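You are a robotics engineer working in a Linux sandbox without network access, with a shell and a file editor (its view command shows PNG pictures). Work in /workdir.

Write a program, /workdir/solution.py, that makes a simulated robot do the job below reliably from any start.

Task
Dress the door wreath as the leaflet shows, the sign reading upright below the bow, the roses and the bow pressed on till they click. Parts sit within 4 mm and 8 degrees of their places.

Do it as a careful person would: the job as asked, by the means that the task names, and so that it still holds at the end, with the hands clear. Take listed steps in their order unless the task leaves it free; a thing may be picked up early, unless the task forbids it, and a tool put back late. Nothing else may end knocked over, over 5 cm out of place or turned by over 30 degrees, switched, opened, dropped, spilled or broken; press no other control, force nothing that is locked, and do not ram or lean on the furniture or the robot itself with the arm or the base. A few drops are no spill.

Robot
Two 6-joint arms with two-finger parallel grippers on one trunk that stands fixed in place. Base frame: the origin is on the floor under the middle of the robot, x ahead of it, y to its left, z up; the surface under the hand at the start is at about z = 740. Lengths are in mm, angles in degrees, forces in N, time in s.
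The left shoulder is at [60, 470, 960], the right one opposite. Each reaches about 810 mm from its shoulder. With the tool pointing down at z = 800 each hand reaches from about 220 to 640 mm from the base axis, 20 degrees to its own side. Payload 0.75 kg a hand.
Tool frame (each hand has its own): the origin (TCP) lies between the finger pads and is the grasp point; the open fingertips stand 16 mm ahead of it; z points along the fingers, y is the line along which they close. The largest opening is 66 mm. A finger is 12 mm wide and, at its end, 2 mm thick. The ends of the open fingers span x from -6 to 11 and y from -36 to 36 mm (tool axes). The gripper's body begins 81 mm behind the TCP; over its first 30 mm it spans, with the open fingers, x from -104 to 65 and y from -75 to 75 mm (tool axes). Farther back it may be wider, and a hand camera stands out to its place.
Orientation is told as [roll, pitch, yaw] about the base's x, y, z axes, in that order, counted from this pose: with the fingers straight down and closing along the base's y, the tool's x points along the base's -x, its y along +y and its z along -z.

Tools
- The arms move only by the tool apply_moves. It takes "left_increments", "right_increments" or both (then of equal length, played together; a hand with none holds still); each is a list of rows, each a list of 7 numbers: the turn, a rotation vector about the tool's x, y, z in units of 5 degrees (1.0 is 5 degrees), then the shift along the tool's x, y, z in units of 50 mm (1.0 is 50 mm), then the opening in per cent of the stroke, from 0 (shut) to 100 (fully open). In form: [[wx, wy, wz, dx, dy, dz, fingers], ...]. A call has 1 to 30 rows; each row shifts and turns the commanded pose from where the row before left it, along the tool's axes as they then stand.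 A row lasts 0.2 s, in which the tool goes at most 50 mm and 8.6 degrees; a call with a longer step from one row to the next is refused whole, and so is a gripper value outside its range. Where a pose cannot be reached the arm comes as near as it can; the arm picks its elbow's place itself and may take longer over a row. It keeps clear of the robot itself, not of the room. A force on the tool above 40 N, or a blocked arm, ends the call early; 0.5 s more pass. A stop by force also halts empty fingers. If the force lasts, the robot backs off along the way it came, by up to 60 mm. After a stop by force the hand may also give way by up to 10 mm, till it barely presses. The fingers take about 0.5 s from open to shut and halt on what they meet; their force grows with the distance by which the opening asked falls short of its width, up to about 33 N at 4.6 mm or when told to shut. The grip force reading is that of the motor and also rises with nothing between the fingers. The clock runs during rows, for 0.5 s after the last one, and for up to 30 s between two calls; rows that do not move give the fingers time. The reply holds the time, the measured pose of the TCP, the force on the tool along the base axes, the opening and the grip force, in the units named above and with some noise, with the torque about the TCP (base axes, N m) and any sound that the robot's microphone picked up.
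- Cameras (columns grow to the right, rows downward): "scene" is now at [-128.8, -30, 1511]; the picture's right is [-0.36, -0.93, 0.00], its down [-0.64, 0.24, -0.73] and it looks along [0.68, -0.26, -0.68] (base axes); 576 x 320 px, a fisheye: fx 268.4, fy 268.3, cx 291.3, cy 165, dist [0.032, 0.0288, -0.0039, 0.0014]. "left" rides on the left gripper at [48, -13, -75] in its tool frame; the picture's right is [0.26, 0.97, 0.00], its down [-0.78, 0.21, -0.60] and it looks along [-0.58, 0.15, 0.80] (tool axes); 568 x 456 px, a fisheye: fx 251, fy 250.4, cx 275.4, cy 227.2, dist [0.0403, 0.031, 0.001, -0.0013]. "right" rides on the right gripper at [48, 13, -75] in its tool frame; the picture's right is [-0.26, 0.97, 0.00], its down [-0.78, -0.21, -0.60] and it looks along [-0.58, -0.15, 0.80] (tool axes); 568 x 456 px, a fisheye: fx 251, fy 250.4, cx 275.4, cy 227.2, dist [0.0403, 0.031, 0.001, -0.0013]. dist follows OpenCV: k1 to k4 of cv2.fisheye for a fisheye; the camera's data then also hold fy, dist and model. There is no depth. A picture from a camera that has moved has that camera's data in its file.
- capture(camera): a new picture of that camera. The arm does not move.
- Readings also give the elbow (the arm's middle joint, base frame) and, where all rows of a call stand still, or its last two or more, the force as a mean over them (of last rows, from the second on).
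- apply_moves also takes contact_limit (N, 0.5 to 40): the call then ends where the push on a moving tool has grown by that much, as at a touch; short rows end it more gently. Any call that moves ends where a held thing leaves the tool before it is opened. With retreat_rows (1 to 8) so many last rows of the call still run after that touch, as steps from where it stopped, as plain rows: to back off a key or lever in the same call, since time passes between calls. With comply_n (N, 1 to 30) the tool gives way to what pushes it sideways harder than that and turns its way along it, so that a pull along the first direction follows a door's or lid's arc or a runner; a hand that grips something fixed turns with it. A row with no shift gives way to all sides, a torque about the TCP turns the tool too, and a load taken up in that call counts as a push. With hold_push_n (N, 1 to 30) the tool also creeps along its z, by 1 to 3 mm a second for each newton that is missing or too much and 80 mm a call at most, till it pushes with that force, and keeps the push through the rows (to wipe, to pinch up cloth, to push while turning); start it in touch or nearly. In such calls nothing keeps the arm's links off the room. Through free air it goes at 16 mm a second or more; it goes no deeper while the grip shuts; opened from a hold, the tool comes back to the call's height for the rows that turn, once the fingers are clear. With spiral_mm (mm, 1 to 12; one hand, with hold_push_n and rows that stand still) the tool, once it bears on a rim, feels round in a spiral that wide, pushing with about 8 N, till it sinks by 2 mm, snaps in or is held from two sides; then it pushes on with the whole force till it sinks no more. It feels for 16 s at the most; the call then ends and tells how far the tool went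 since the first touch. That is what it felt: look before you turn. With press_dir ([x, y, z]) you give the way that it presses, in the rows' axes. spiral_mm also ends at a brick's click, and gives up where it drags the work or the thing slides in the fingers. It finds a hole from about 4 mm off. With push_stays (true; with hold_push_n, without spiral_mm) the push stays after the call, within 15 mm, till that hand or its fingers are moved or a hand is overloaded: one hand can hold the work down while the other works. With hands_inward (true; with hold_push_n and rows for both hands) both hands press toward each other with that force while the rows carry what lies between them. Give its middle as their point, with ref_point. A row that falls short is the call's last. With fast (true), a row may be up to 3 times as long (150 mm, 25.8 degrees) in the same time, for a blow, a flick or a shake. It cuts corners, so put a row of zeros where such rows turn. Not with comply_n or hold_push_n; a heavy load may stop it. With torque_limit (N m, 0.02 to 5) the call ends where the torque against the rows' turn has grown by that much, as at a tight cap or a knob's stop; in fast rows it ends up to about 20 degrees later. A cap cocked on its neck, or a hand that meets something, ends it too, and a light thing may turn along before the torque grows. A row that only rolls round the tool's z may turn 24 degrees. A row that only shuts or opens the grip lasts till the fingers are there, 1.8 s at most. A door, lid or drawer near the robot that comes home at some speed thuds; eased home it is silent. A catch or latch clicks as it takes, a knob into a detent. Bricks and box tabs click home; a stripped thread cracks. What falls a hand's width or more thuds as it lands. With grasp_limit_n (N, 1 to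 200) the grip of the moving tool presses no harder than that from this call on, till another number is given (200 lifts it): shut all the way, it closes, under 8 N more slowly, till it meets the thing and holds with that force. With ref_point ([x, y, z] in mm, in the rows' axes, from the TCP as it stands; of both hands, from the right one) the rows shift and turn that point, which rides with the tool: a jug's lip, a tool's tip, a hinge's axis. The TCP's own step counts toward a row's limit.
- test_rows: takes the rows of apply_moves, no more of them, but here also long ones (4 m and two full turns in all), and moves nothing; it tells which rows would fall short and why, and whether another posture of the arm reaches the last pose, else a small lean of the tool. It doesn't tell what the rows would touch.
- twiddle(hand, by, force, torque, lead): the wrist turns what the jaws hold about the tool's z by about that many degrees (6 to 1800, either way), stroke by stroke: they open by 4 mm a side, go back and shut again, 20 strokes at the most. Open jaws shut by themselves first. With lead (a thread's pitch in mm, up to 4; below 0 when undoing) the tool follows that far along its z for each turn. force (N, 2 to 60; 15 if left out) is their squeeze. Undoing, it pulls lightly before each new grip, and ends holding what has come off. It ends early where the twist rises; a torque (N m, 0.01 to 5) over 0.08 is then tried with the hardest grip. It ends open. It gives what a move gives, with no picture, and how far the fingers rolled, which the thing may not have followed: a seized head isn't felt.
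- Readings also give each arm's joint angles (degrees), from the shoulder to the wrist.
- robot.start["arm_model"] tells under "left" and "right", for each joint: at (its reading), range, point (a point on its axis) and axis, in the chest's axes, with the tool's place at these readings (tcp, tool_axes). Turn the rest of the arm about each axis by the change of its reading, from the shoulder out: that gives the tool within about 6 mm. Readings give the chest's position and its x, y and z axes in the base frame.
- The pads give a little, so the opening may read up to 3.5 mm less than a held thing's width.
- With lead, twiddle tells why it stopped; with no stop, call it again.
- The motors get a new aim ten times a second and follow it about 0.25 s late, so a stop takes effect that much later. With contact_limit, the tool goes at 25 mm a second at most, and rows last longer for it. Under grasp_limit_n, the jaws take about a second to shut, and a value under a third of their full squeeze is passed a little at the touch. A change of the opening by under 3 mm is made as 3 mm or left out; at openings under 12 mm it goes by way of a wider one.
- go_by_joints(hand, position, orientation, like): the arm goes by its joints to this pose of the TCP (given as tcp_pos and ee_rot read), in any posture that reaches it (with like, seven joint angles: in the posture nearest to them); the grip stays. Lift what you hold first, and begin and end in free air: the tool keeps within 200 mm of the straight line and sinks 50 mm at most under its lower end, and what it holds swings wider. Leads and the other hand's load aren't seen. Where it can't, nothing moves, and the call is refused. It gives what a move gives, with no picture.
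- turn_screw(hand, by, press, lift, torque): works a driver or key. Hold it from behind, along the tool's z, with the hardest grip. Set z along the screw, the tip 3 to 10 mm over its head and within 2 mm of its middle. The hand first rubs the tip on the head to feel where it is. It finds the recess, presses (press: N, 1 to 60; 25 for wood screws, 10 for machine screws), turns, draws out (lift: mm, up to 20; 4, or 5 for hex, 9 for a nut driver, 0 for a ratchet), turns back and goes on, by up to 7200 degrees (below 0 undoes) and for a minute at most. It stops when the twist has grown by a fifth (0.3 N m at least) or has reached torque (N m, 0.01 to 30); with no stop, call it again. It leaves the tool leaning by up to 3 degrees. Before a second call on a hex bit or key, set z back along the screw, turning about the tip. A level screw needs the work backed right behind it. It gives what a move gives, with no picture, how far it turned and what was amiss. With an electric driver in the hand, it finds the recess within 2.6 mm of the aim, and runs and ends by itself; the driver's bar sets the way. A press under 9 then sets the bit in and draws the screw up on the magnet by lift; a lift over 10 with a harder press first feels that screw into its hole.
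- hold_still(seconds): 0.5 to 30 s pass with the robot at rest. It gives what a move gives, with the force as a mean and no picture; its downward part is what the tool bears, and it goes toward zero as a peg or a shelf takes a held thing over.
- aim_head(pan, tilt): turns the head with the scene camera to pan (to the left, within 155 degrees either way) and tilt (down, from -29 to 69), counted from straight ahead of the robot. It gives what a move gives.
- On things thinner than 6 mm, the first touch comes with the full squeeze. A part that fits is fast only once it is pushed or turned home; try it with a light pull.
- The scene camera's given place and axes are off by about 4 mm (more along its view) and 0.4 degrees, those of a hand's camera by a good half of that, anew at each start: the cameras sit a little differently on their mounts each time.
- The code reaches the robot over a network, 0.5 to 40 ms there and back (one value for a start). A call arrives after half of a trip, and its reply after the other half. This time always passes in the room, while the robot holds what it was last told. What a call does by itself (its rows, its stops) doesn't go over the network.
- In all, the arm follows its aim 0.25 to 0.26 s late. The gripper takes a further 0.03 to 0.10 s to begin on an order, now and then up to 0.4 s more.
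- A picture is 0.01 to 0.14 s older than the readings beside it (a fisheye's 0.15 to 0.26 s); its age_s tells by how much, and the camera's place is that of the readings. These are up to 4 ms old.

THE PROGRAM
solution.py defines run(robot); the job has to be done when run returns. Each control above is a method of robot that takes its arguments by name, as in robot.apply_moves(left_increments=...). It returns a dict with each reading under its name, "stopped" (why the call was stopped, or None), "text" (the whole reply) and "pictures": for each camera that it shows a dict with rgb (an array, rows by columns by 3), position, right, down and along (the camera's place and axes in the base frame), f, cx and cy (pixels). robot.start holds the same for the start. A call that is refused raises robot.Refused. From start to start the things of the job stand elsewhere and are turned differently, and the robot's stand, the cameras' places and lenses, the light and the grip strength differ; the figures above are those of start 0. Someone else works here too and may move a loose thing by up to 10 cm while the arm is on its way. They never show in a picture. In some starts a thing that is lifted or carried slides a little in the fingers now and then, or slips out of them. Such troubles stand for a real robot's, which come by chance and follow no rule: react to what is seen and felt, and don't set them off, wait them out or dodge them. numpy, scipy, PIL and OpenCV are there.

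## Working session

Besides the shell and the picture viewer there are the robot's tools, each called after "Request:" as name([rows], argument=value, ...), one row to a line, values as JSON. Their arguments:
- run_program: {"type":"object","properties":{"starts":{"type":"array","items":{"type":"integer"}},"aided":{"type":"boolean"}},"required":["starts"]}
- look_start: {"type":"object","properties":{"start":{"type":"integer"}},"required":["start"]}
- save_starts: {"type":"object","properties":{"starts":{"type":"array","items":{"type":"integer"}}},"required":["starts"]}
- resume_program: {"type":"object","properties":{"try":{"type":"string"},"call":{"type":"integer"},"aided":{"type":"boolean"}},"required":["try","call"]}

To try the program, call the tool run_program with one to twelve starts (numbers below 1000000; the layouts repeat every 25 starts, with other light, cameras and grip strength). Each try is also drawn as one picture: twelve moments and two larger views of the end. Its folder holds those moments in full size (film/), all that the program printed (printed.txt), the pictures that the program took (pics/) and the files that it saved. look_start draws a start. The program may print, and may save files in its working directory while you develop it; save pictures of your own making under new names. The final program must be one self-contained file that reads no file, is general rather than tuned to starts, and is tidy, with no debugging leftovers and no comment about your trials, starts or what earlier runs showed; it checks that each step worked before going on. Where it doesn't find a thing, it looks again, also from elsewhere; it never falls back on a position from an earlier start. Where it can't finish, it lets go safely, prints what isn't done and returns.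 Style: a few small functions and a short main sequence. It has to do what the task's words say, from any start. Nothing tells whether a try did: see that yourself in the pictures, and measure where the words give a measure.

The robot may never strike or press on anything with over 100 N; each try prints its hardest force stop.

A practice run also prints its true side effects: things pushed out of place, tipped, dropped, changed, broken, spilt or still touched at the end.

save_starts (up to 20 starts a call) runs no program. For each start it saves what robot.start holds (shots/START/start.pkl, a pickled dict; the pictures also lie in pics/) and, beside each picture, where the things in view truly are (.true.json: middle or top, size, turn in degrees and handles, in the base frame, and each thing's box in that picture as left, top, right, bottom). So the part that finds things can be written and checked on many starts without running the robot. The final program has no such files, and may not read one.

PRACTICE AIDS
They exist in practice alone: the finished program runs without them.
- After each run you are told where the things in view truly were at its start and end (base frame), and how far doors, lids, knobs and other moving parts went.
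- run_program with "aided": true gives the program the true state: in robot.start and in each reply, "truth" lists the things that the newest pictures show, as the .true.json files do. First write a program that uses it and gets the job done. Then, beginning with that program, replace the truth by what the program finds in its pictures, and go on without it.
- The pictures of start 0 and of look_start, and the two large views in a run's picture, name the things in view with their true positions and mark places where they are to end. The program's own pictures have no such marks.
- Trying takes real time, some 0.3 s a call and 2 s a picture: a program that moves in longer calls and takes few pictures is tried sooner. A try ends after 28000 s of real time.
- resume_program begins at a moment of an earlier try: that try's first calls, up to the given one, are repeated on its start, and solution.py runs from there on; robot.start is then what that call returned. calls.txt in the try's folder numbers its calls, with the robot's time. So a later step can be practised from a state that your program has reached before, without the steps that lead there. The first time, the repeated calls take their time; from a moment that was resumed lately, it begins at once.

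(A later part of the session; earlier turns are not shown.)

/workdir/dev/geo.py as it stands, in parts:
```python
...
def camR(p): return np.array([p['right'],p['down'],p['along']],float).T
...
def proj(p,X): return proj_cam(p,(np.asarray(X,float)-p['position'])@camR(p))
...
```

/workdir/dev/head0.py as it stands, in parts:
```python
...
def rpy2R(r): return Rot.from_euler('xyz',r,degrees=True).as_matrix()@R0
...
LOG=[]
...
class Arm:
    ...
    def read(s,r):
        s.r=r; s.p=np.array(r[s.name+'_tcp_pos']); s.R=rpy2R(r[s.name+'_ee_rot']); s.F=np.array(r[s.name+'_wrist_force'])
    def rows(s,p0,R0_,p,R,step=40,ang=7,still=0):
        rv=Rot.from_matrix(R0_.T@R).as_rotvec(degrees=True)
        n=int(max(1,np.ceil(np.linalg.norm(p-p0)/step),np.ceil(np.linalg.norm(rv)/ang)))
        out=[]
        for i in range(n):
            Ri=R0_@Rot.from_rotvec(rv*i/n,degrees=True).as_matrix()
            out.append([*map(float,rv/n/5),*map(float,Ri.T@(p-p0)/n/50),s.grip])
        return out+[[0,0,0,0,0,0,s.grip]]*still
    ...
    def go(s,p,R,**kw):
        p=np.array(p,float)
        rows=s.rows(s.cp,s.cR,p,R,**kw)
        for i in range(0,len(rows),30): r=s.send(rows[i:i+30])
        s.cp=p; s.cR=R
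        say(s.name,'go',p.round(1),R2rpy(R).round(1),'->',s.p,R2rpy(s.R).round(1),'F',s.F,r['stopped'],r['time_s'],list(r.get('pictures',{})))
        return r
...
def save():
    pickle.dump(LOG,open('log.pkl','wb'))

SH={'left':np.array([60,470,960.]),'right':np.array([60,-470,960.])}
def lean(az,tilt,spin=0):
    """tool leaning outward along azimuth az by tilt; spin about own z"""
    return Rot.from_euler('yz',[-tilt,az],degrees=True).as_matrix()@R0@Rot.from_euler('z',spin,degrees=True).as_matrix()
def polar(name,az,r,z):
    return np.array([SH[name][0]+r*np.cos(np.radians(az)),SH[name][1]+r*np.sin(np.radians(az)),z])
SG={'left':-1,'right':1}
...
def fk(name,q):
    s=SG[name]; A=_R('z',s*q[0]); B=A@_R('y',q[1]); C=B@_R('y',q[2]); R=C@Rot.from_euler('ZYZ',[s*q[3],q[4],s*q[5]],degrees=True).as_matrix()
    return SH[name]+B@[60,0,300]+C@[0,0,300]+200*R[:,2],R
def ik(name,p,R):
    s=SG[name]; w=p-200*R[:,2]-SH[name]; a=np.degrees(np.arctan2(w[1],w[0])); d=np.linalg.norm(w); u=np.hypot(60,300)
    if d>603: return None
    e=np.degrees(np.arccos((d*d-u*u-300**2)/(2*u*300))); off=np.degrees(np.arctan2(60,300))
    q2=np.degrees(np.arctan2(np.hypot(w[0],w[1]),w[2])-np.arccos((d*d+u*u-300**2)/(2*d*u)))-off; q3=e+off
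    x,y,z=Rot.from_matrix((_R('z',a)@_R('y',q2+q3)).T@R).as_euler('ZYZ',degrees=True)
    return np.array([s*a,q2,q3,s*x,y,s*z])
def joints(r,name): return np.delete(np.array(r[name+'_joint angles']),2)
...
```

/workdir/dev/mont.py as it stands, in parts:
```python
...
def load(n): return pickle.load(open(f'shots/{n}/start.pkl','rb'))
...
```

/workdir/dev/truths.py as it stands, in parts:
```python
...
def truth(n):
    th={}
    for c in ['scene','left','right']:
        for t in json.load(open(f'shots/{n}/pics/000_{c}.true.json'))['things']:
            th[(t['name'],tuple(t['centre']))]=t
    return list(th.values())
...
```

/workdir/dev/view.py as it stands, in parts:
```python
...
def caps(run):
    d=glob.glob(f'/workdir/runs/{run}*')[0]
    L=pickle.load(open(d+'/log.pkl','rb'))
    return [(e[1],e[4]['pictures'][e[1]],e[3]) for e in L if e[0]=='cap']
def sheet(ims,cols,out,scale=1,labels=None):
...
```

Request:
run_program(starts=[22,21], aided=true)

```text
start 22: the program ran to its end; ended at 141 s after 116 calls; force stops 0; side effects: none; picture: runs/007_start22/film.png
truly, at the start (base frame, mm): vine ring middle [490.0, 30.0, 772.0], turned -90.0 degrees; leaf rosette middle [724.0, 384.0, 745.0], turned -134.0 degrees; leaf rosette middle [646.0, 230.0, 754.0], turned 14.0 degrees; leaf rosette middle [481.0, 395.0, 754.0], turned -168.0 degrees; leaf rosette middle [528.0, 245.0, 754.0], turned -3.0 degrees; welcome sign middle [380.0, 295.0, 761.0], turned -90.0 degrees; hanging loop middle [597.0, -184.0, 754.0], turned 37.0 degrees; red rose head middle [365.0, -160.0, 771.0], turned -90.0 degrees; red rose head middle [445.0, -272.0, 771.0], turned 129.0 degrees; red rose head middle [313.0, -411.0, 762.0], turned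 18.0 degrees; red rose head middle [570.0, -389.0, 760.0], turned -57.0 degrees; white rose head middle [296.0, -231.0, 758.0], turned 83.0 degrees; white rose head middle [502.0, -150.0, 769.0], turned -150.0 degrees; white rose head middle [449.0, -418.0, 760.0], turned -78.0 degrees; gold bow middle [684.0, -319.0, 764.0], turned -102.0 degrees; wreath board middle [495.0, 30.0, 749.0], turned -90.0 degrees
truly, at the end (base frame, mm): vine ring middle [490.0, 30.0, 772.0], turned -90.0 degrees; leaf rosette middle [724.0, 384.0, 745.0], turned -134.0 degrees; leaf rosette middle [646.0, 230.0, 754.0], turned 14.0 degrees; leaf rosette middle [481.0, 395.0, 754.0], turned -168.0 degrees; leaf rosette middle [528.0, 245.0, 754.0], turned -3.0 degrees; welcome sign middle [380.0, 295.0, 761.0], turned -90.0 degrees; hanging loop middle [597.0, -184.0, 754.0], turned 37.0 degrees; red rose head middle [365.0, -160.0, 771.0], turned -90.0 degrees; red rose head middle [445.0, -272.0, 771.0], turned 129.0 degrees; red rose head middle [313.0, -411.0, 762.0], turned 18.0 degrees; red rose head middle [570.0, -389.0, 760.0], turned -57.0 degrees; white rose head middle [296.0, -231.0, 758.0], turned 83.0 degrees; white rose head middle [502.0, -150.0, 769.0], turned -150.0 degrees; white rose head middle [449.0, -418.0, 760.0], turned -78.0 degrees; gold bow middle [684.0, -319.0, 764.0], turned -102.0 degrees; folded pink t-shirt middle [495.0, 575.0, 771.0], turned -89.0 degrees

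start 21: the program ran to its end; ended at 100 s after 80 calls; force stops 0; side effects: none; picture: runs/007_start21/film.png
truly, at the start (base frame, mm): vine ring middle [422.0, 10.0, 772.0], turned 179.0 degrees; leaf rosette middle [633.0, 397.0, 754.0], turned -112.0 degrees; leaf rosette middle [636.0, 224.0, 754.0], turned 160.0 degrees; leaf rosette middle [501.0, 398.0, 754.0], turned -154.0 degrees; leaf rosette middle [504.0, 244.0, 754.0], turned -15.0 degrees; welcome sign middle [380.0, 295.0, 761.0], turned -90.0 degrees; hanging loop middle [626.0, 100.0, 754.0], turned -36.0 degrees; red rose head middle [382.0, -167.0, 771.0], turned 0.0 degrees; red rose head middle [450.0, -245.0, 771.0], turned -90.0 degrees; red rose head middle [322.0, -422.0, 762.0], turned -6.0 degrees; red rose head middle [547.0, -198.0, 771.0], turned 108.0 degrees; white rose head middle [331.0, -255.0, 769.0], turned 62.0 degrees; white rose head middle [450.0, -160.0, 769.0], turned -90.0 degrees; white rose head middle [493.0, -425.0, 760.0], turned 127.0 degrees; gold bow middle [633.0, -316.0, 763.0], turned -54.0 degrees; wreath board middle [495.0, 30.0, 749.0], turned -90.0 degrees
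truly, at the end (base frame, mm): vine ring middle [422.0, 10.0, 772.0], turned 179.0 degrees; leaf rosette middle [633.0, 397.0, 754.0], turned -112.0 degrees; leaf rosette middle [636.0, 224.0, 754.0], turned 160.0 degrees; leaf rosette middle [501.0, 398.0, 754.0], turned -154.0 degrees; leaf rosette middle [504.0, 244.0, 754.0], turned -15.0 degrees; welcome sign middle [380.0, 295.0, 761.0], turned -90.0 degrees; hanging loop middle [626.0, 100.0, 754.0], turned -36.0 degrees; red rose head middle [382.0, -167.0, 771.0], turned 0.0 degrees; red rose head middle [450.0, -245.0, 771.0], turned -90.0 degrees; red rose head middle [322.0, -422.0, 762.0], turned -6.0 degrees; red rose head middle [547.0, -198.0, 771.0], turned 108.0 degrees; white rose head middle [331.0, -255.0, 769.0], turned 62.0 degrees; white rose head middle [450.0, -160.0, 769.0], turned -90.0 degrees; white rose head middle [493.0, -425.0, 760.0], turned 127.0 degrees; gold bow middle [633.0, -316.0, 763.0], turned -54.0 degrees; folded pink t-shirt middle [495.0, 575.0, 771.0], turned -89.0 degrees
```

```bash
cd /workdir && cat > dev/t2.py <<'EOF'
import sys; sys.path.insert(0,'/workdir/dev')
from geo import *; from view import *
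def persp(p,c,half,n=300):
    d=np.asarray(c,float)-p['position']; D=np.linalg.norm(d); d/=D
    r=np.cross(d,[0,0,1.]); r/=np.linalg.norm(r); u=np.cross(r,d)
    a=np.linspace(-half,half,n)
    X=c+a[None,:,None]*r-a[:,None,None]*u
    uv=proj(p,X).astype(np.float32)
    return cv2.remap(p['rgb'],uv[...,0],uv[...,1],cv2.INTER_CUBIC)
if __name__=='__main__':
  for run,out in [('007_start22','a'),('007_start21','b')]:
    L=pickle.load(open(f'runs/{run}/log.pkl','rb')); ims=[];lab=[]
    for e in L:
        if e[0]!='cap': continue
        t=e[4]['what']; c=np.array(t['centre'])
        if 'ring' in t['name']: c=c+[-70,-70,12]
        if 'sign' in t['name']: c=c+[0,100,0]
        ims.append(persp(e[4]['pictures'][e[1]],c,25 if 'ring' in t['name'] else 50)); lab.append(f"{len(ims)-1} {t['name'][:10]} {t['yaw']} {t['tilt']}")
    sheet(ims,6,f'tmp/{out}.png',1,lab)
EOF
python3 dev/t2.py
```

```text
(no output)
```

View /workdir/tmp/a.png

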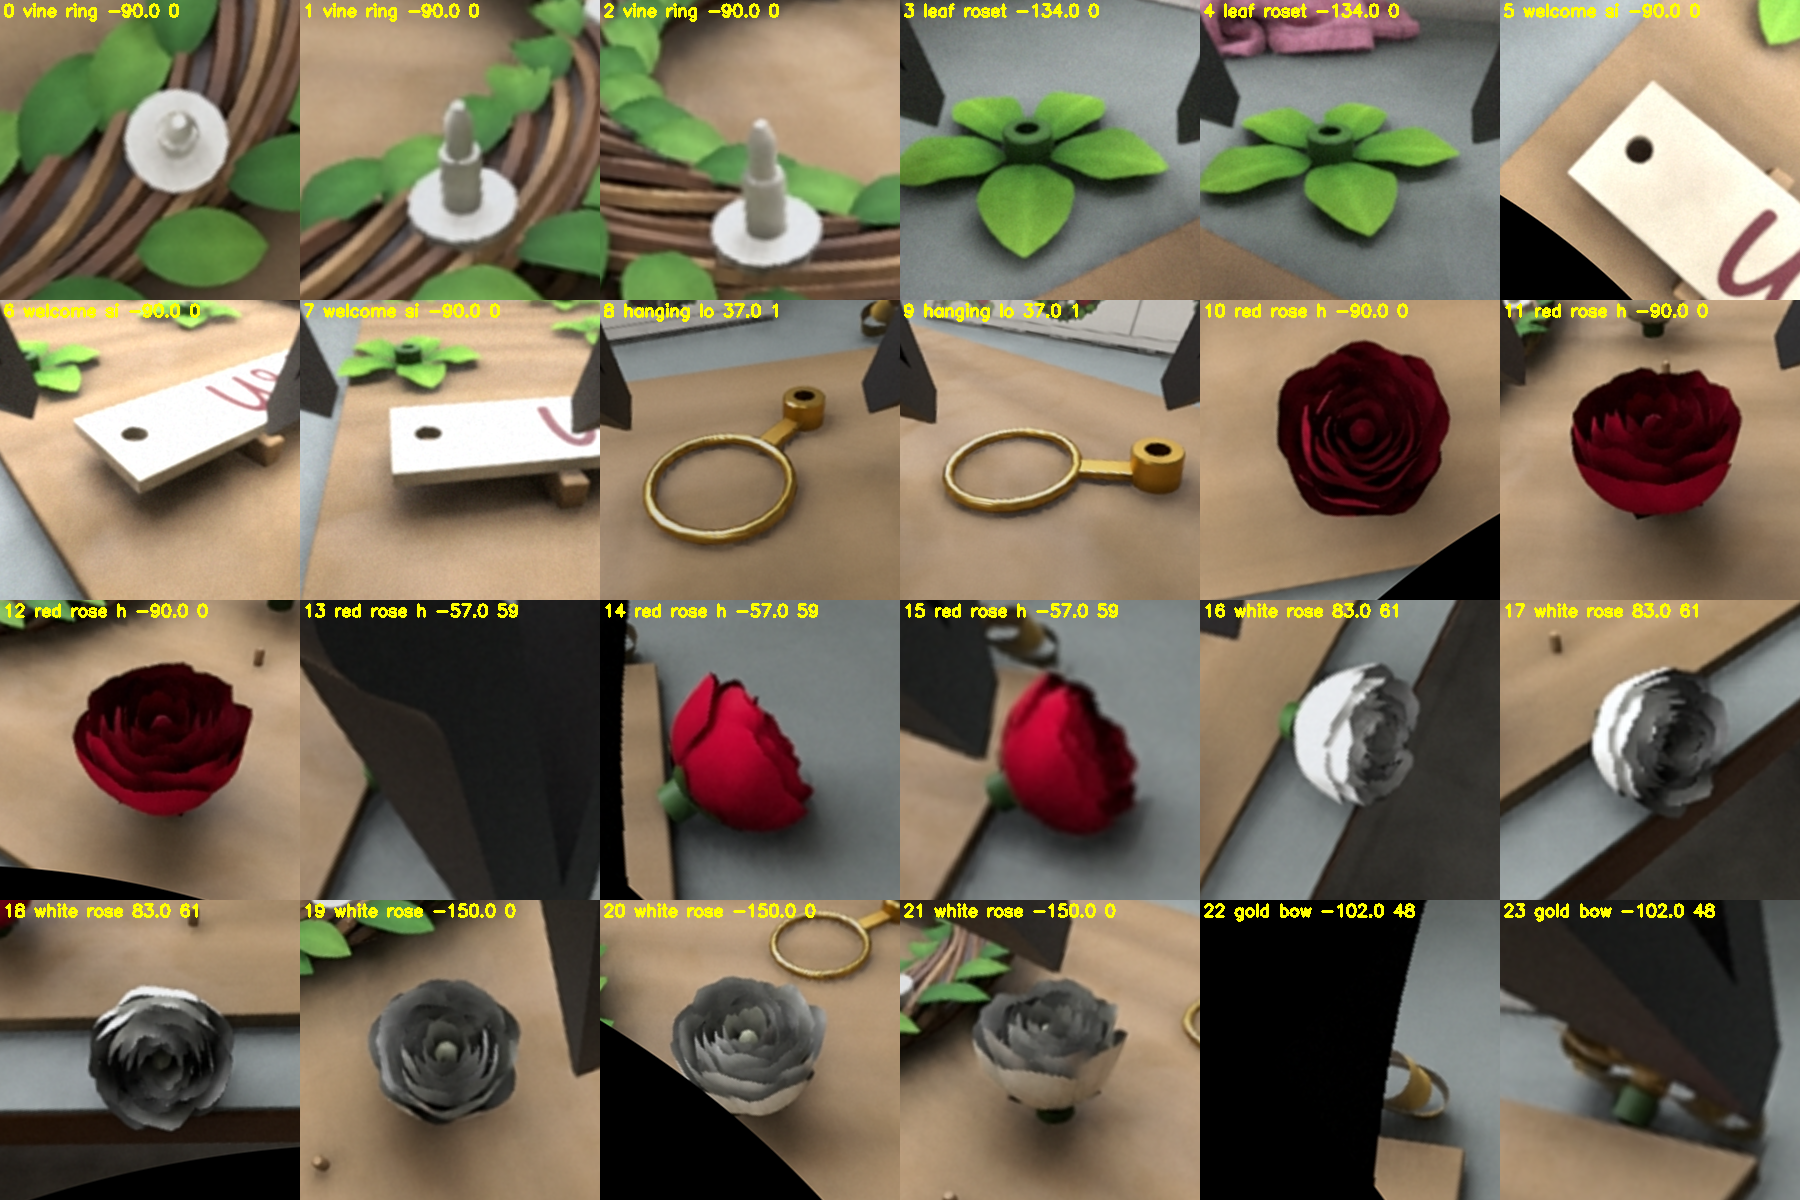

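View /workdir/tmp/b.png

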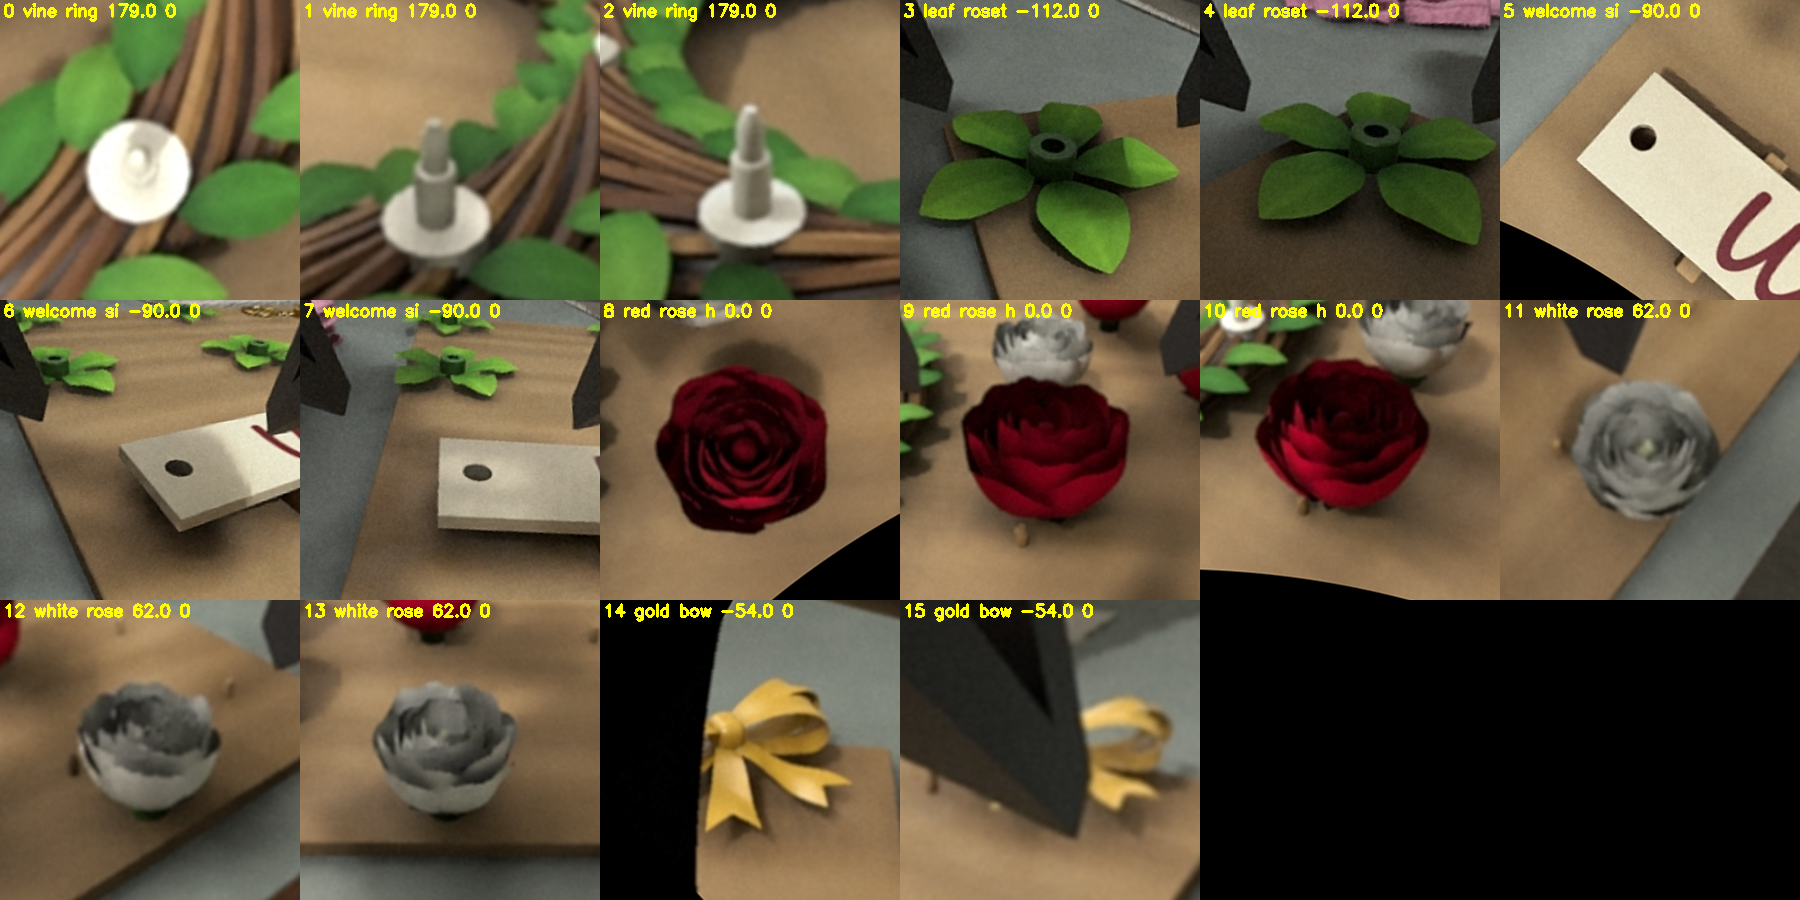

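```bash
cd /workdir && python3 - <<'EOF'
import pickle
L=pickle.load(open('runs/007_start21/log.pkl','rb'))
for i,e in enumerate(L):
  if e[0]=='move':
    t=[l for l in e[4]['text'].split('\n') if 'reach' in l or 'row' in l]
    if t: print(i,t,e[4][e[1]+'_joint angles'])
EOF
cat > dev/edge.py <<'EOF'
import sys; sys.path.insert(0,'/workdir/dev')
from geo import *
from scipy.ndimage import map_coordinates
from scipy.optimize import least_squares
def lathe(profile,n=36):
    a=np.arange(n)*2*np.pi/n
    return np.concatenate([np.stack([r*np.cos(a),r*np.sin(a),np.full(n,z)],1) for r,z in profile])
def outline(pr,solids,gap=2.5):
    """pr: function 3D->px. returns 3D outline points of the union and 2D normals"""
    hulls=[];out=[];nor=[];who=[]
    for S in solids:
        uv=pr(S); i=cv2.convexHull(uv.astype(np.float32),returnPoints=False)[:,0]; i=np.r_[i,i[0]]; hulls.append((S[i],uv[i]))
    for k,(S,uv) in enumerate(hulls):
        d=np.diff(uv,axis=0); l=np.hypot(*d.T)+1e-9; s=np.r_[0,np.cumsum(l)]; t=np.arange(0,s[-1],gap); j=np.searchsorted(s,t,'right')-1; f=((t-s[j])/l[j])[:,None]
        P=S[j]*(1-f)+S[j+1]*f; N=np.stack([d[j,1],-d[j,0]],1)/l[j,None]; U=uv[j]+d[j]*f
        keep=np.ones(len(P),bool)
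        for m,(_,w) in enumerate(hulls):
            if m!=k and np.all(w.min(0)<uv.max(0)+3) and np.all(w.max(0)>uv.min(0)-3):
                e=np.diff(w,axis=0); n=np.stack([e[:,1],-e[:,0]],1)/(np.hypot(*e.T)[:,None]+1e-9)
                keep&=((U+N*1.5)@n.T-(w[:-1]*n).sum(1)).max(1)>0.5
        out.append(P[keep]); nor.append(N[keep]); who.append(np.full(keep.sum(),k))
    return np.concatenate(out),np.concatenate(nor),np.concatenate(who)
def edges(F,U,N,reach):
    t=np.arange(-reach-1,reach+1.01,0.5)
    Q=U[:,None]+N[:,None]*t[None,:,None]
    v=map_coordinates(F,[Q[...,1],Q[...,0]],order=1,mode='nearest')
    g=v[:,:-4]-v[:,4:]; t=t[2:-2]
    j=np.clip(np.argmax(g*np.exp(-0.5*(t/reach)**2),1),1,len(t)-2); r=np.arange(len(U))
    a,b,c=g[r,j-1],g[r,j],g[r,j+1]
    off=t[j]+0.5*np.clip(0.5*(a-c)/np.minimum(a-2*b+c,-1e-6),-1,1)
    return off,np.maximum(b,0)
def moved(p,x):
    q=dict(p); D=Rot.from_rotvec(x[:3],degrees=True).as_matrix()
    for k in('right','down','along'): q[k]=D@p[k]
    q['position']=p['position']+x[3:6]; return q
def white(p):
    im=cv2.GaussianBlur(p['rgb'].astype(np.float32),(0,0),0.6)
    return im.min(2)/255
EOF
cat > dev/cal1.py <<'EOF'
from edge import *; from view import *; from truths import truth
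exec(open('/workdir/dev/head0.py').read())
from scipy.spatial import cKDTree
ZD=778
PEG=[lathe([(9,0),(9,-1.2)]),lathe([(3.2,0),(3.2,9)],16),lathe([(2.1,9),(2.1,15),(1.1,18)],12)]
def ringpose(p,c,yaw):
    a=np.radians(yaw+45*np.arange(8)); P=np.stack([c[0]+100*np.cos(a),c[1]+100*np.sin(a),np.full(8,ZD)],1)
    W=white(p); hsv=cv2.cvtColor(p['rgb'],cv2.COLOR_RGB2HSV)
    B=cv2.GaussianBlur(W,(0,0),3)-cv2.GaussianBlur(W,(0,0),10)
    best=None
    uv=proj(p,P+[0,0,2])
    sh=np.stack(np.meshgrid(np.arange(-45,46,1.5),np.arange(-45,46,1.5)),-1).reshape(-1,2)
    cands=[]
    for dz in(-15,0,15):
      for rot in(-6,-3,0,3,6):
        u=proj(p,(P-c)@Rot.from_euler('z',rot,degrees=True).as_matrix().T+c+[0,0,2+dz])
        Q=u[None]+sh[:,None]; s=np.clip(map_coordinates(B,[Q[...,1],Q[...,0]],order=1),0,0.2).sum(1); k=s.argmax(); cands.append((s[k],Q[k]))
    Q=max(cands,key=lambda t:t[0])[1]
    vis=map_coordinates(B,[Q[:,1],Q[:,0]],order=1)>0.05
    if vis.sum()<5: return None
    x=least_squares(lambda x:np.r_[(proj(moved(p,x),P[vis]+[0,0,2])-Q[vis]).ravel(),x/[5,5,5,20,20,20]],np.zeros(6)).x
    for reach in(7,5,3,2,2):
        q=moved(p,x); S,N,who=outline(lambda X:proj(q,X),[s+c_ for c_ in P[vis] for s in PEG],1.5)
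        U=proj(q,S); off,w=edges(W,U,N,reach); w=np.sqrt(np.clip(w/np.percentile(w,70),0,1)); T=U+N*off[:,None]
        f=lambda y:w*(((proj(moved(p,y),S)-T)*N).sum(1)+y[6])
        r=least_squares(f,np.r_[x[:6],0],loss='cauchy',f_scale=0.5); x=r.x
    return x,vis.sum(),np.median(abs(r.fun)),(U,T,w,S,N,who)
if __name__=='__main__':
    out={}
    for n in(0,9,7):
        t=[t for t in truth(n) if t['name']=='vine ring'][0]; c=np.array(t['centre']); rows=[]; ims=[]
        for name,p,r in caps(f'006_start{n}'):
            z=ringpose(p,c,t['yaw'])
            if z is None: continue
            x,nv,res,dbg=z; q=moved(p,x); R=rpy2R(r[name+'_ee_rot']); tp=np.array(r[name+'_tcp_pos'])
            D=Rot.from_rotvec(x[:3],degrees=True).as_matrix(); tt=q['position']+D@(tp-p['position'])
            rows.append((name,joints(r,name),{k:v for k,v in p.items() if k!='rgb'},x,nv,res,r[name+'_wrist_force'],r[name+'_wrist_torque'],tp,R))
            if n==9: print(name[0],joints(r,name),'rot(tool)',(R.T@x[:3]).round(1),'dTCP',(tt-tp).round(1),nv,round(res,2),round(x[6],2))
        out[n]=rows
    pickle.dump(out,open('tmp/cal1.pkl','wb'))
EOF
python3 dev/cal1.py
```

```text
35 ["left hand out of reach, approached as far as the arm can: row 5 (row 5: the arm can't take that pose from this posture; short by 2.0 mm and 6.0 degrees)"] [11.8, -6.8, 0.0, 151.4, 126.3, 2.6, -129.8]
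39 ["left hand out of reach, approached as far as the arm can: row 1 (row 1: the arm can't take that pose from this posture; short by 22.0 mm and 7.0 degrees)"] [12.3, -6.9, 0.0, 152.5, 141.7, 2.9, -144.5]
51 ["right hand out of reach, approached as far as the arm can: row 5 (row 5: the arm can't take that pose from this posture; short by 1.0 mm and 5.0 degrees)"] [44.4, 10.5, 0.0, 128.9, -29.0, 4.1, 31.6]
52 ["right hand out of reach, approached as far as the arm can: row 1 (row 1: the arm can't take that pose from this posture; short by 8.0 mm and 0.0 degrees)"] [44.1, 11.3, 0.0, 129.0, -33.7, 2.3, 36.6]
l [49.9 35.2 83.  -1.8 29.1 20.9] rot(tool) [ 1.7  0.2 -5.3] dTCP [1.4 5.9 5.3] 8 0.29 0.67
l [56.4 33.7 74.  -5.  63.5 23.3] rot(tool) [ 3.6  1.  -3.8] dTCP [-3.7  1.5  3.7] 6 0.25 0.55
l [51.6 35.2 78.2  4.3 40.   1.5] rot(tool) [ 2.3 -0.5 -4.9] dTCP [0.6 4.5 5.9] 7 0.3 0.73
l [ 48.6  36.5  55.    2.   83.3 -27.6] rot(tool) [ 3.3 -2.4 -2.5] dTCP [-3.7  1.9  5.2] 7 0.15 0.59
l [ 66.4  30.7  76.9 -18.8  55.8  46.9] rot(tool) [ 2.2  2.2 -4.2] dTCP [-3.6  3.2  1.6] 7 0.33 0.58
l [ 46.4  22.7  87.4   8.5  56.4 -27.1] rot(tool) [ 2.5 -2.2 -4.2] dTCP [-2.3  2.2  5.9] 8 0.19 0.48
l [ 49.7  44.8  45.   -0.4  84.7 -11.3] rot(tool) [ 4.  -1.3 -2.4] dTCP [-3.4  1.7  5.1] 8 0.21 0.67
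l [ 41.6  30.8  83.6  16.8  42.5 -43.7] rot(tool) [ 1.2 -2.3 -4.9] dTCP [1.1 5.1 7.1] 8 0.25 0.55
l [ 43.8  45.7  55.4   8.1  59.7 -37.6] rot(tool) [ 2.2 -2.5 -4. ] dTCP [-0.6  4.3  6.8] 8 0.23 0.63
l [59.7 28.7 74.1 -6.3 67.9 27.9] rot(tool) [ 3.5  1.4 -3.5] dTCP [-4.6  1.4  4.4] 7 0.26 0.54
l [ 42.   36.   73.2  11.3  53.4 -25.8] rot(tool) [ 2.4 -1.8 -4.6] dTCP [-0.6  3.8  6.7] 8 0.25 0.56
l [ 54.9  38.9  72.9 -10.4  50.2  14.3] rot(tool) [ 3.   0.4 -4.5] dTCP [-2.   3.9  3.6] 6 0.3 0.61
l [53.1 31.4 90.6 -8.1 30.9  3.3] rot(tool) [ 0.2  2.6 -7.1] dTCP [-3.1 -4.2 11.6] 7 0.5 -0.03
l [ 58.   26.2  88.8 -19.3  45.7  29.4] rot(tool) [ 2.5  1.2 -4.7] dTCP [-2.9  4.9  1.8] 8 0.24 0.47
l [54.4 57.6 36.2 -4.1 71.9 36.6] rot(tool) [ 3.3  2.  -3.3] dTCP [-1.8  1.3  4.9] 7 0.21 0.78
l [47.  42.8 48.1  3.6 79.8 -4.1] rot(tool) [ 3.9 -0.8 -2.7] dTCP [-3.2  1.2  6.5] 8 0.21 0.67
l [57.5 22.3 90.6 -7.3 46.2 17.9] rot(tool) [ 2.6  0.5 -4.4] dTCP [-3.2  3.2  3.6] 7 0.27 0.54
l [46.9 35.8 74.   2.5 55.5 15.3] rot(tool) [ 3.3  0.3 -4.3] dTCP [-1.8  1.8  5.8] 7 0.26 0.58
l [49.9 45.8 45.8 -2.  83.5  9.1] rot(tool) [ 4.3  0.3 -2.5] dTCP [-3.2  1.1  5.3] 8 0.23 0.65
l [51.6 33.2 82.1  2.6 40.4 18.1] rot(tool) [ 2.4  0.2 -5. ] dTCP [0.2 3.7 5.7] 7 0.29 0.62
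l [ 46.8  42.3  52.3   1.7  81.7 -23.7] rot(tool) [ 3.6 -2.1 -2.6] dTCP [-3.2  1.6  5.9] 8 0.22 0.66
l [ 55.4  33.5  85.8 -14.6  40.5  28.9] rot(tool) [ 2.3  1.  -5. ] dTCP [-1.8  4.6  2.9] 6 0.24 0.54
r [ 57.7  27.1  96.2 -34.2  33.   59.7] rot(tool) [-1.6 -1.5 -3.2] dTCP [-7.9  8.4  2. ] 8 0.26 0.61
r [50.1 41.9 45.4 -1.5 91.  35.9] rot(tool) [-0.8 -2.1 -2.8] dTCP [-3.2  6.5  0.3] 7 0.17 0.72
r [46.6 41.2 69.6 -5.9 55.9  2.7] rot(tool) [ 0.3 -2.2 -3. ] dTCP [-3.9  6.1  1.5] 7 0.23 0.87
r [49.7 41.8 45.1 -1.2 91.4 10.4] rot(tool) [ 0.3 -2.4 -2.8] dTCP [-3.9  6.9 -0.4] 8 0.17 0.68
r [46.9 41.4 63.9 -3.5 66.6  0.4] rot(tool) [ 0.4 -2.2 -3. ] dTCP [-3.7  6.1  0.8] 7 0.21 0.78
r [46.2 52.6 45.8 -3.6 71.7 10.8] rot(tool) [ 0.1 -2.2 -3. ] dTCP [-3.4  6.   1.1] 5 0.25 0.75
r [ 42.9  27.3  81.8   3.9  52.9 -35.4] rot(tool) [ 1.5 -1.6 -3.1] dTCP [-3.6  4.5  2.3] 7 0.2 0.68
r [ 42.5   5.4 115.4   7.3  38.3 -34.7] rot(tool) [ 1.5 -1.8 -3.2] dTCP [-3.6  4.2  3.2] 8 0.24 0.52
r [51.5 28.7 82.  -6.2 53.3 22. ] rot(tool) [-0.5 -2.3 -3. ] dTCP [-4.   6.6  1.6] 7 0.25 0.71
r [47.1 26.6 85.6  5.6 56.6 -8.1] rot(tool) [ 0.7 -2.2 -3.1] dTCP [-3.6  5.5  1.4] 8 0.23 0.61
r [ 44.8  57.8  23.    0.6  93.5 -12.7] rot(tool) [ 1.1 -2.2 -2.8] dTCP [-3.9  5.8  2. ] 8 0.22 0.76
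r [48.  48.2 55.  -0.1 80.8 15. ] rot(tool) [ 0.  -2.3 -2.9] dTCP [-3.1  6.2 -0.8] 7 0.21 0.79
r [55.8 21.8 90.4 -8.1 52.5 39.9] rot(tool) [-0.8 -2.1 -3. ] dTCP [-5.   8.   1.7] 8 0.21 0.56
r [43.9 51.6 33.8 -0.3 94.5  0.8] rot(tool) [ 0.6 -2.2 -2.8] dTCP [-3.5  5.9 -0.2] 7 0.19 0.74
r [50.  47.4 47.5 -1.6 82.2 18.1] rot(tool) [-0.1 -2.2 -2.9] dTCP [-3.2  6.4  0. ] 7 0.21 0.77
r [ 48.7  36.4  81.5 -11.8  39.   13.4] rot(tool) [-3.4 -2.  -3.1] dTCP [5.1 2.4 3.2] 6 0.4 -0.5
r [50.6 34.1 71.7 -5.7 64.3 20.1] rot(tool) [-0.2 -2.3 -3. ] dTCP [-3.9  6.8  1. ] 8 0.22 0.71
r [51.2 26.1 76.7 -3.5 69.6 22.5] rot(tool) [-0.3 -2.4 -2.9] dTCP [-3.7  7.   0.3] 8 0.23 0.63
r [ 41.6  21.6  96.1  10.9  36.5 -28.8] rot(tool) [ 1.2 -1.9 -3.1] dTCP [-3.1  4.   3.4] 8 0.26 0.61
r [47.1 40.2 70.1 -4.8 56.1 12.1] rot(tool) [-1.6 -2.8 -5.8] dTCP [ 5.2  9.6 -1.4] 7 0.26 -1.24
r [43.2 38.5 74.5  0.4 48.  -8. ] rot(tool) [ 0.8 -2.1 -3.1] dTCP [-3.8  5.5  2.5] 7 0.3 0.76
r [ 48.   28.   76.5   3.1  63.9 -26.5] rot(tool) [ 1.4 -1.7 -2.9] dTCP [-4.1  5.6  1.5] 8 0.2 0.64
```

```bash
cd /workdir && cat > dev/cal2.py <<'EOF'
from edge import *
exec(open('/workdir/dev/head0.py').read())
np.set_printoptions(precision=2,suppress=True,linewidth=200)
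D=pickle.load(open('tmp/cal1.pkl','rb'))
def mount(name):
    s=SG[name]
    return np.array([48,13*s,-75.])
def jac(name,q):
    p,R=fk(name,q); J=np.zeros((6,6))
    for i in range(6):
        d=np.zeros(6); d[i]=1e-3; p2,R2=fk(name,q+d); J[:3,i]=(p2-p)/np.radians(1e-3); J[3:,i]=Rot.from_matrix(R2@R.T).as_rotvec()/np.radians(1e-3)
    return J
for n in D:
  for name in SH:
    rows=[r for r in D[n] if r[0]==name and r[5]<0.34 and r[3][6]>0.3]
    # nominal mount
    M=np.mean([r[9].T@camR(r[2]) for r in rows],0); M=Rot.from_matrix(M).as_matrix(); m=np.mean([r[9].T@(r[2]['position']-r[8]) for r in rows],0)
    if n==0: print(name,'mount',m,M.T.round(4).tolist())
    obs=[]
    for r in rows:
        Rr=Rot.from_matrix(camR(r[2])@M.T).as_matrix(); pr=r[2]['position']-Rr@m; q=ik(name,pr,Rr); q=r[1] if q is None else q
        t=moved(r[2],r[3]); J=jac(name,q); tau=J.T@np.r_[np.array(r[6])/1000,r[7]]
        obs.append((q,t['position'],Rot.from_matrix(camR(t)).as_matrix(),tau))
    def res(x,mode):
        out=[]
        for q,c,Rc,tau in obs:
            dq=x[:6].copy()
            g=np.array([0,np.sin(np.radians(q[1]+11))+0.6*np.sin(np.radians(q[1]+q[2])),np.sin(np.radians(q[1]+q[2])),0,np.sin(np.radians(q[1]+q[2]+q[4])),0])
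            if mode>=1: dq+=x[12:18]*g
            if mode>=2: dq+=x[18:24]*np.tanh(tau/np.array([1,1,1,.1,.1,.05]))
            p,R=fk(name,q+dq); cp=p+R@(m+x[6:9]); cR=R@Rot.from_rotvec(x[9:12],degrees=True).as_matrix()@M
            e=Rot.from_matrix(cR@Rc.T).as_rotvec()
            P=np.array([490,c[1]*0+{0:-70,9:-20,7:30}[n],778])
            out.append(np.r_[(cp-c)+np.cross(e,P-c),np.degrees(e)*3])
        return np.r_[np.ravel(out),x[:6]/10,x[6:9]/4,x[9:12]/0.5,x[12:]/4]
    for mode in(0,1,2):
        r=least_squares(res,np.zeros(24),args=(mode,)); e=r.fun[:-24].reshape(-1,6)
        print(n,name,mode,len(obs),'rms',e.std(0)/[1,1,1,3,3,3],'off',r.x[:6],'cam',r.x[6:12],r.x[12:18] if mode==1 else r.x[18:] if mode else '')
EOF
python3 dev/cal2.py
```

```text
left mount [ 46.76 -13.02 -75.73] [[0.2549, 0.967, -0.0002], [-0.7751, 0.2042, -0.5979], [-0.5781, 0.1526, 0.8016]]
0 left 0 18 rms [0.18 0.18 0.36 0.08 0.1  0.04] off [ 0.01 -0.1   0.05 -0.06  0.07  1.38] cam [-0.61 -0.19 -0.19 -0.05  0.06  0.  ] 
0 left 1 18 rms [0.18 0.18 0.35 0.08 0.1  0.04] off [ 0.01 -0.09 -0.22 -0.06  0.06  1.39] cam [-0.63 -0.19 -0.22 -0.05  0.06  0.  ] [ 0.   -0.    0.29  0.    0.02  0.  ]
0 left 2 18 rms [0.18 0.19 0.32 0.08 0.09 0.04] off [ 0.01 -0.1  -0.04 -0.05  0.07  1.38] cam [-0.7  -0.22 -0.1  -0.05  0.06  0.  ] [ 0.01 -0.01  0.01  0.02  0.01 -0.01]
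right mount [ 48.05  11.98 -75.61] [[-0.2566, 0.9665, 0.0012], [-0.7751, -0.205, -0.5977], [-0.5775, -0.1543, 0.8017]]
0 right 0 21 rms [0.18 0.34 1.34 0.36 0.77 0.39] off [-1.16  0.05 -0.11  2.65  0.85  4.12] cam [-0.74 -1.11 -1.07 -0.37  0.    0.02] 
0 right 1 21 rms [0.25 0.38 1.26 0.37 0.76 0.39] off [-1.19  0.59  0.27  2.68  1.05  4.08] cam [-0.7  -0.94 -2.18 -0.39 -0.13  0.02] [-0.   -0.27 -0.55  0.   -0.76  0.  ]
0 right 2 21 rms [0.27 0.4  1.21 0.36 0.75 0.36] off [-1.22  0.41  0.29  2.74  1.09  4.01] cam [-0.77 -0.8  -1.71 -0.37 -0.16  0.02] [ 0.05 -0.03 -0.03  0.03  0.03 -0.31]
9 left 0 21 rms [0.25 0.37 0.4  0.09 0.11 0.1 ] off [-1.31 -0.6   0.56  4.04 -0.4   0.69] cam [ 2.4  -0.86 -2.73  0.25  0.    0.  ] 
9 left 1 21 rms [0.23 0.36 0.3  0.09 0.09 0.1 ] off [-1.32 -1.01  0.35  4.06 -0.48  0.67] cam [ 2.28 -0.9  -2.3   0.23  0.05  0.  ] [0.   0.24 0.35 0.   0.13 0.  ]
9 left 2 21 rms [0.24 0.33 0.28 0.1  0.09 0.1 ] off [-1.31 -0.97  0.29  4.06 -0.52  0.68] cam [ 2.24 -0.82 -2.22  0.22  0.06  0.  ] [-0.03 -0.01  0.01  0.    0.01 -0.07]
9 right 0 20 rms [0.37 0.64 0.96 0.15 0.11 0.05] off [ 0.59 -0.2   0.36 -0.33 -1.83 -2.28] cam [ 3.25  2.39 -0.34  0.25 -0.53 -0.02] 
9 right 1 20 rms [0.32 0.63 0.52 0.14 0.07 0.03] off [ 0.57 -1.29  0.82 -0.38 -2.   -2.27] cam [ 2.42  2.65  1.4   0.19 -0.37 -0.03] [ 0.    0.48  0.04  0.   -0.13  0.  ]
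9 right 2 20 rms [0.29 0.59 0.51 0.15 0.07 0.04] off [ 0.57 -1.28  0.89 -0.41 -2.01 -2.24] cam [ 2.34  2.7   1.35  0.16 -0.37 -0.03] [ 0.06  0.01  0.01 -0.01  0.02  0.06]
7 left 0 21 rms [0.24 0.24 0.29 0.07 0.09 0.06] off [-0.46 -0.59  0.39  1.67 -0.5  -2.52] cam [ 0.3   0.56  1.57  0.04 -0.21 -0.  ] 
7 left 1 21 rms [0.24 0.21 0.15 0.06 0.07 0.05] off [-0.46 -0.83  0.55  1.68 -0.54 -2.53] cam [ 0.1   0.51  1.54  0.03 -0.2  -0.  ] [ 0.    0.14 -0.05  0.   -0.21  0.  ]
7 left 2 21 rms [0.24 0.18 0.15 0.07 0.07 0.05] off [-0.46 -0.83  0.52  1.68 -0.56 -2.53] cam [ 0.07  0.53  1.58  0.03 -0.2  -0.  ] [-0.01  0.01 -0.01 -0.    0.03  0.01]
7 right 0 22 rms [0.19 0.17 0.22 0.1  0.06 0.04] off [-0.12  0.08 -0.6   0.14  1.18 -1.26] cam [-1.48 -1.51 -2.54 -0.14 -0.15  0.01] 
7 right 1 22 rms [0.19 0.16 0.22 0.1  0.06 0.04] off [-0.12  0.07 -0.66  0.15  1.18 -1.27] cam [-1.53 -1.49 -2.6  -0.14 -0.15  0.01] [ 0.    0.    0.09  0.   -0.04  0.  ]
7 right 2 22 rms [0.17 0.16 0.2  0.09 0.06 0.04] off [-0.12 -0.01 -0.62  0.15  1.15 -1.27] cam [-1.51 -1.49 -2.48 -0.14 -0.13  0.01] [-0.01 -0.01 -0.02 -0.02  0.04 -0.03]
```

```bash
cd /workdir && python3 -c "import matplotlib; print(matplotlib.__version__)"; python3 -c "import torch" ; python3 -c "import sklearn"; python3 -c "import numba"; which gcc g++ cc; cat > dev/fr1.py <<'EOF'
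from edge import *
exec(open('/workdir/dev/head0.py').read())
np.set_printoptions(precision=2,suppress=True,linewidth=200)
for n in (0,9,7):
  L=pickle.load(open(f'runs/006_start{n}/log.pkl','rb'))
  for name in SH:
    rows=[]
    for e in L:
        if e[0]=='move' and e[1]==name and 'cmd' in e[3]:
            p,R=e[3]['cmd']; qc=ik(name,p,R); q=joints(e[4],name)
            r=np.array(e[2][-4]); R1=R@Rot.from_rotvec(-r[:3]*5,degrees=True).as_matrix(); p1=p-R1@r[3:6]*50
            q1=ik(name,p1,R1)
            if q1 is None or abs(qc-q).max()>5: continue
            rows.append((qc-q,qc-q1,q))
    E=np.array([r[0] for r in rows]); V=np.array([r[1] for r in rows])
    print(n,name)
    for j in range(6):
        a=E[V[:,j]>0.7,j]; b=E[V[:,j]<-0.7,j]
        print('   j%d up %.2f±%.2f down %.2f±%.2f'%(j,a.mean(),a.std(),b.mean(),b.std()),end='')
    print()
EOF
python3 dev/fr1.py
```

```text
0 left
   j0 up -0.03±0.15 down 0.07±0.13   j1 up 0.42±0.20 down -1.40±0.29   j2 up 0.21±0.54 down -0.28±0.45   j3 up -0.13±0.19 down -0.30±0.20   j4 up 0.12±0.32 down -0.05±0.49   j5 up 0.37±0.19 down -0.00±0.07
0 right
   j0 up -0.02±0.27 down -0.09±0.09   j1 up -0.47±0.60 down -1.36±0.24   j2 up 0.48±0.15 down 0.28±1.08   j3 up 1.05±0.31 down 0.44±0.19   j4 up -0.35±0.54 down -0.31±0.24   j5 up 0.06±0.33 down -0.52±0.32
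9 left
   j0 up 0.03±0.06 down 0.02±0.12   j1 up 0.19±0.27 down -1.33±0.23   j2 up 0.66±0.18 down -0.13±0.46   j3 up -0.11±0.17 down -0.37±0.29   j4 up -0.14±0.25 down -0.41±0.21   j5 up 0.29±0.31 down -0.07±0.17
9 right
   j0 up 0.01±0.11 down -0.05±0.07   j1 up -0.25±0.39 down -1.61±0.25   j2 up 0.66±0.20 down 0.53±0.93   j3 up 0.48±0.16 down 0.10±0.08   j4 up -0.28±0.38 down -0.54±0.18   j5 up 0.26±0.15 down -0.23±0.21
7 left
   j0 up 0.06±0.09 down 0.08±0.07   j1 up 0.15±0.28 down -1.28±0.29   j2 up 0.47±0.24 down -0.26±0.51   j3 up -0.41±0.28 down -0.61±0.31   j4 up 0.14±0.33 down -0.19±0.17   j5 up 0.29±0.18 down 0.25±0.45
7 right
   j0 up -0.00±0.07 down 0.03±0.12   j1 up 0.05±0.32 down -1.29±0.29   j2 up 0.49±0.18 down -0.06±0.58   j3 up 0.14±0.18 down -0.11±0.08   j4 up -0.10±0.38 down -0.31±0.20   j5 up 0.34±0.11 down 0.05±0.25Traceback (most recent call last):
  File "<string>", line 1, in <module>
    import matplotlib; print(matplotlib.__version__)
    ^^^^^^^^^^^^^^^^^
ModuleNotFoundError: No module named 'matplotlib'
Traceback (most recent call last):
  File "<string>", line 1, in <module>
    import torch
ModuleNotFoundError: No module named 'torch'
Traceback (most recent call last):
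  File "<string>", line 1, in <module>
    import sklearn
ModuleNotFoundError: No module named 'sklearn'
Traceback (most recent call last):
  File "<string>", line 1, in <module>
    import numba
ModuleNotFoundError: No module named 'numba'
which: no gcc in (/usr/local/sbin:/usr/local/bin:/usr/sbin:/usr/bin:/sbin:/bin)
which: no g++ in (/usr/local/sbin:/usr/local/bin:/usr/sbin:/usr/bin:/sbin:/bin)
which: no cc in (/usr/local/sbin:/usr/local/bin:/usr/sbin:/usr/bin:/sbin:/bin)
```

```bash
cd /workdir && cat dev/head0.py > solution.py; cat >> solution.py <<'EOF'
def run(robot):
    A={'left':Arm(robot,'left'),'right':Arm(robot,'right')}
    try:
        for n in A: A[n].go(polar(n,SG[n]*10,380,1000),lean(SG[n]*10,0),still=1)
        for n in A:
            a=A[n]; p=polar(n,SG[n]*35,620,860); R=lean(SG[n]*35,30)
            a.go(p,R,still=2); q0=ik(n,p,R); q=q0.copy()
            for rep,sc in enumerate([0.15,0.5]):
              for k,s in enumerate([1]*(12 if rep==0 else 6)+[-1]*(24 if rep==0 else 12)+[1]*(24 if rep==0 else 12)+[-1]*(12 if rep==0 else 6)):
                q=q+s*sc*np.array([0.3,1,1,0.5,0.5,0.5])
                a.go(*fk(n,q),still=0); LOG[-1][3]['q']=q
            a.go(polar(n,SG[n]*10,380,1000),lean(SG[n]*10,0),still=1)
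    finally:
        save()
EOF
cat > dev/plot.py <<'EOF'
import numpy as np, cv2
COL=[(200,0,0),(0,140,0),(0,0,220),(200,120,0),(160,0,160),(0,150,150)]
def plot(series,title='',w=440,h=300):
    im=np.full((h,w,3),255,np.uint8); X=np.concatenate([s[0] for s in series]); Y=np.concatenate([s[1] for s in series])
    x0,x1,y0,y1=X.min(),X.max()+1e-9,Y.min(),Y.max()+1e-9
    f=lambda x,y:np.stack([40+(x-x0)/(x1-x0)*(w-50),h-20-(y-y0)/(y1-y0)*(h-45)],-1).astype(int)
    for v in np.linspace(y0,y1,5): cv2.putText(im,'%.2f'%v,(0,int(f(x0,v)[1])),0,0.35,(0,0,0)); cv2.line(im,tuple(map(int,f(x0,v))),tuple(map(int,f(x1,v))),(225,225,225))
    for v in np.linspace(x0,x1,5): cv2.putText(im,'%.1f'%v,(int(f(v,y0)[0])-12,h-4),0,0.35,(0,0,0))
    for k,(x,y) in enumerate(series):
        P=f(np.array(x),np.array(y)); cv2.polylines(im,[P],False,COL[k%6],1,cv2.LINE_AA)
        for p in P: cv2.circle(im,tuple(map(int,p)),2,COL[k%6],-1)
    cv2.putText(im,title,(50,14),0,0.45,(0,0,0)); return im
EOF
cat > dev/fr2.py <<'EOF'
from edge import *; from view import *; from plot import plot
exec(open('/workdir/dev/head0.py').read())
L=pickle.load(open(sorted(glob.glob('runs/*'))[-1]+'/log.pkl','rb')); ims=[]
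for name in SH:
    E=[e for e in L if e[1]==name and 'q' in e[3]]
    C=np.array([e[3]['q'] for e in E]); Q=np.array([ik(name,np.array(e[4][name+'_tcp_pos']),rpy2R(e[4][name+'_ee_rot'])) for e in E]); c0=C.mean(0)
    print(E[1][4]['time_s']-E[0][4]['time_s'])
    for j in range(6): ims.append(plot([(C[:72,j]-c0[j],Q[:72,j]-c0[j]),(C[72:,j]-c0[j],Q[72:,j]-c0[j])],f'{name} j{j}',w=400,h=280))
sheet(ims,3,'tmp/a.png')
EOF
```

```text
(no output)
```

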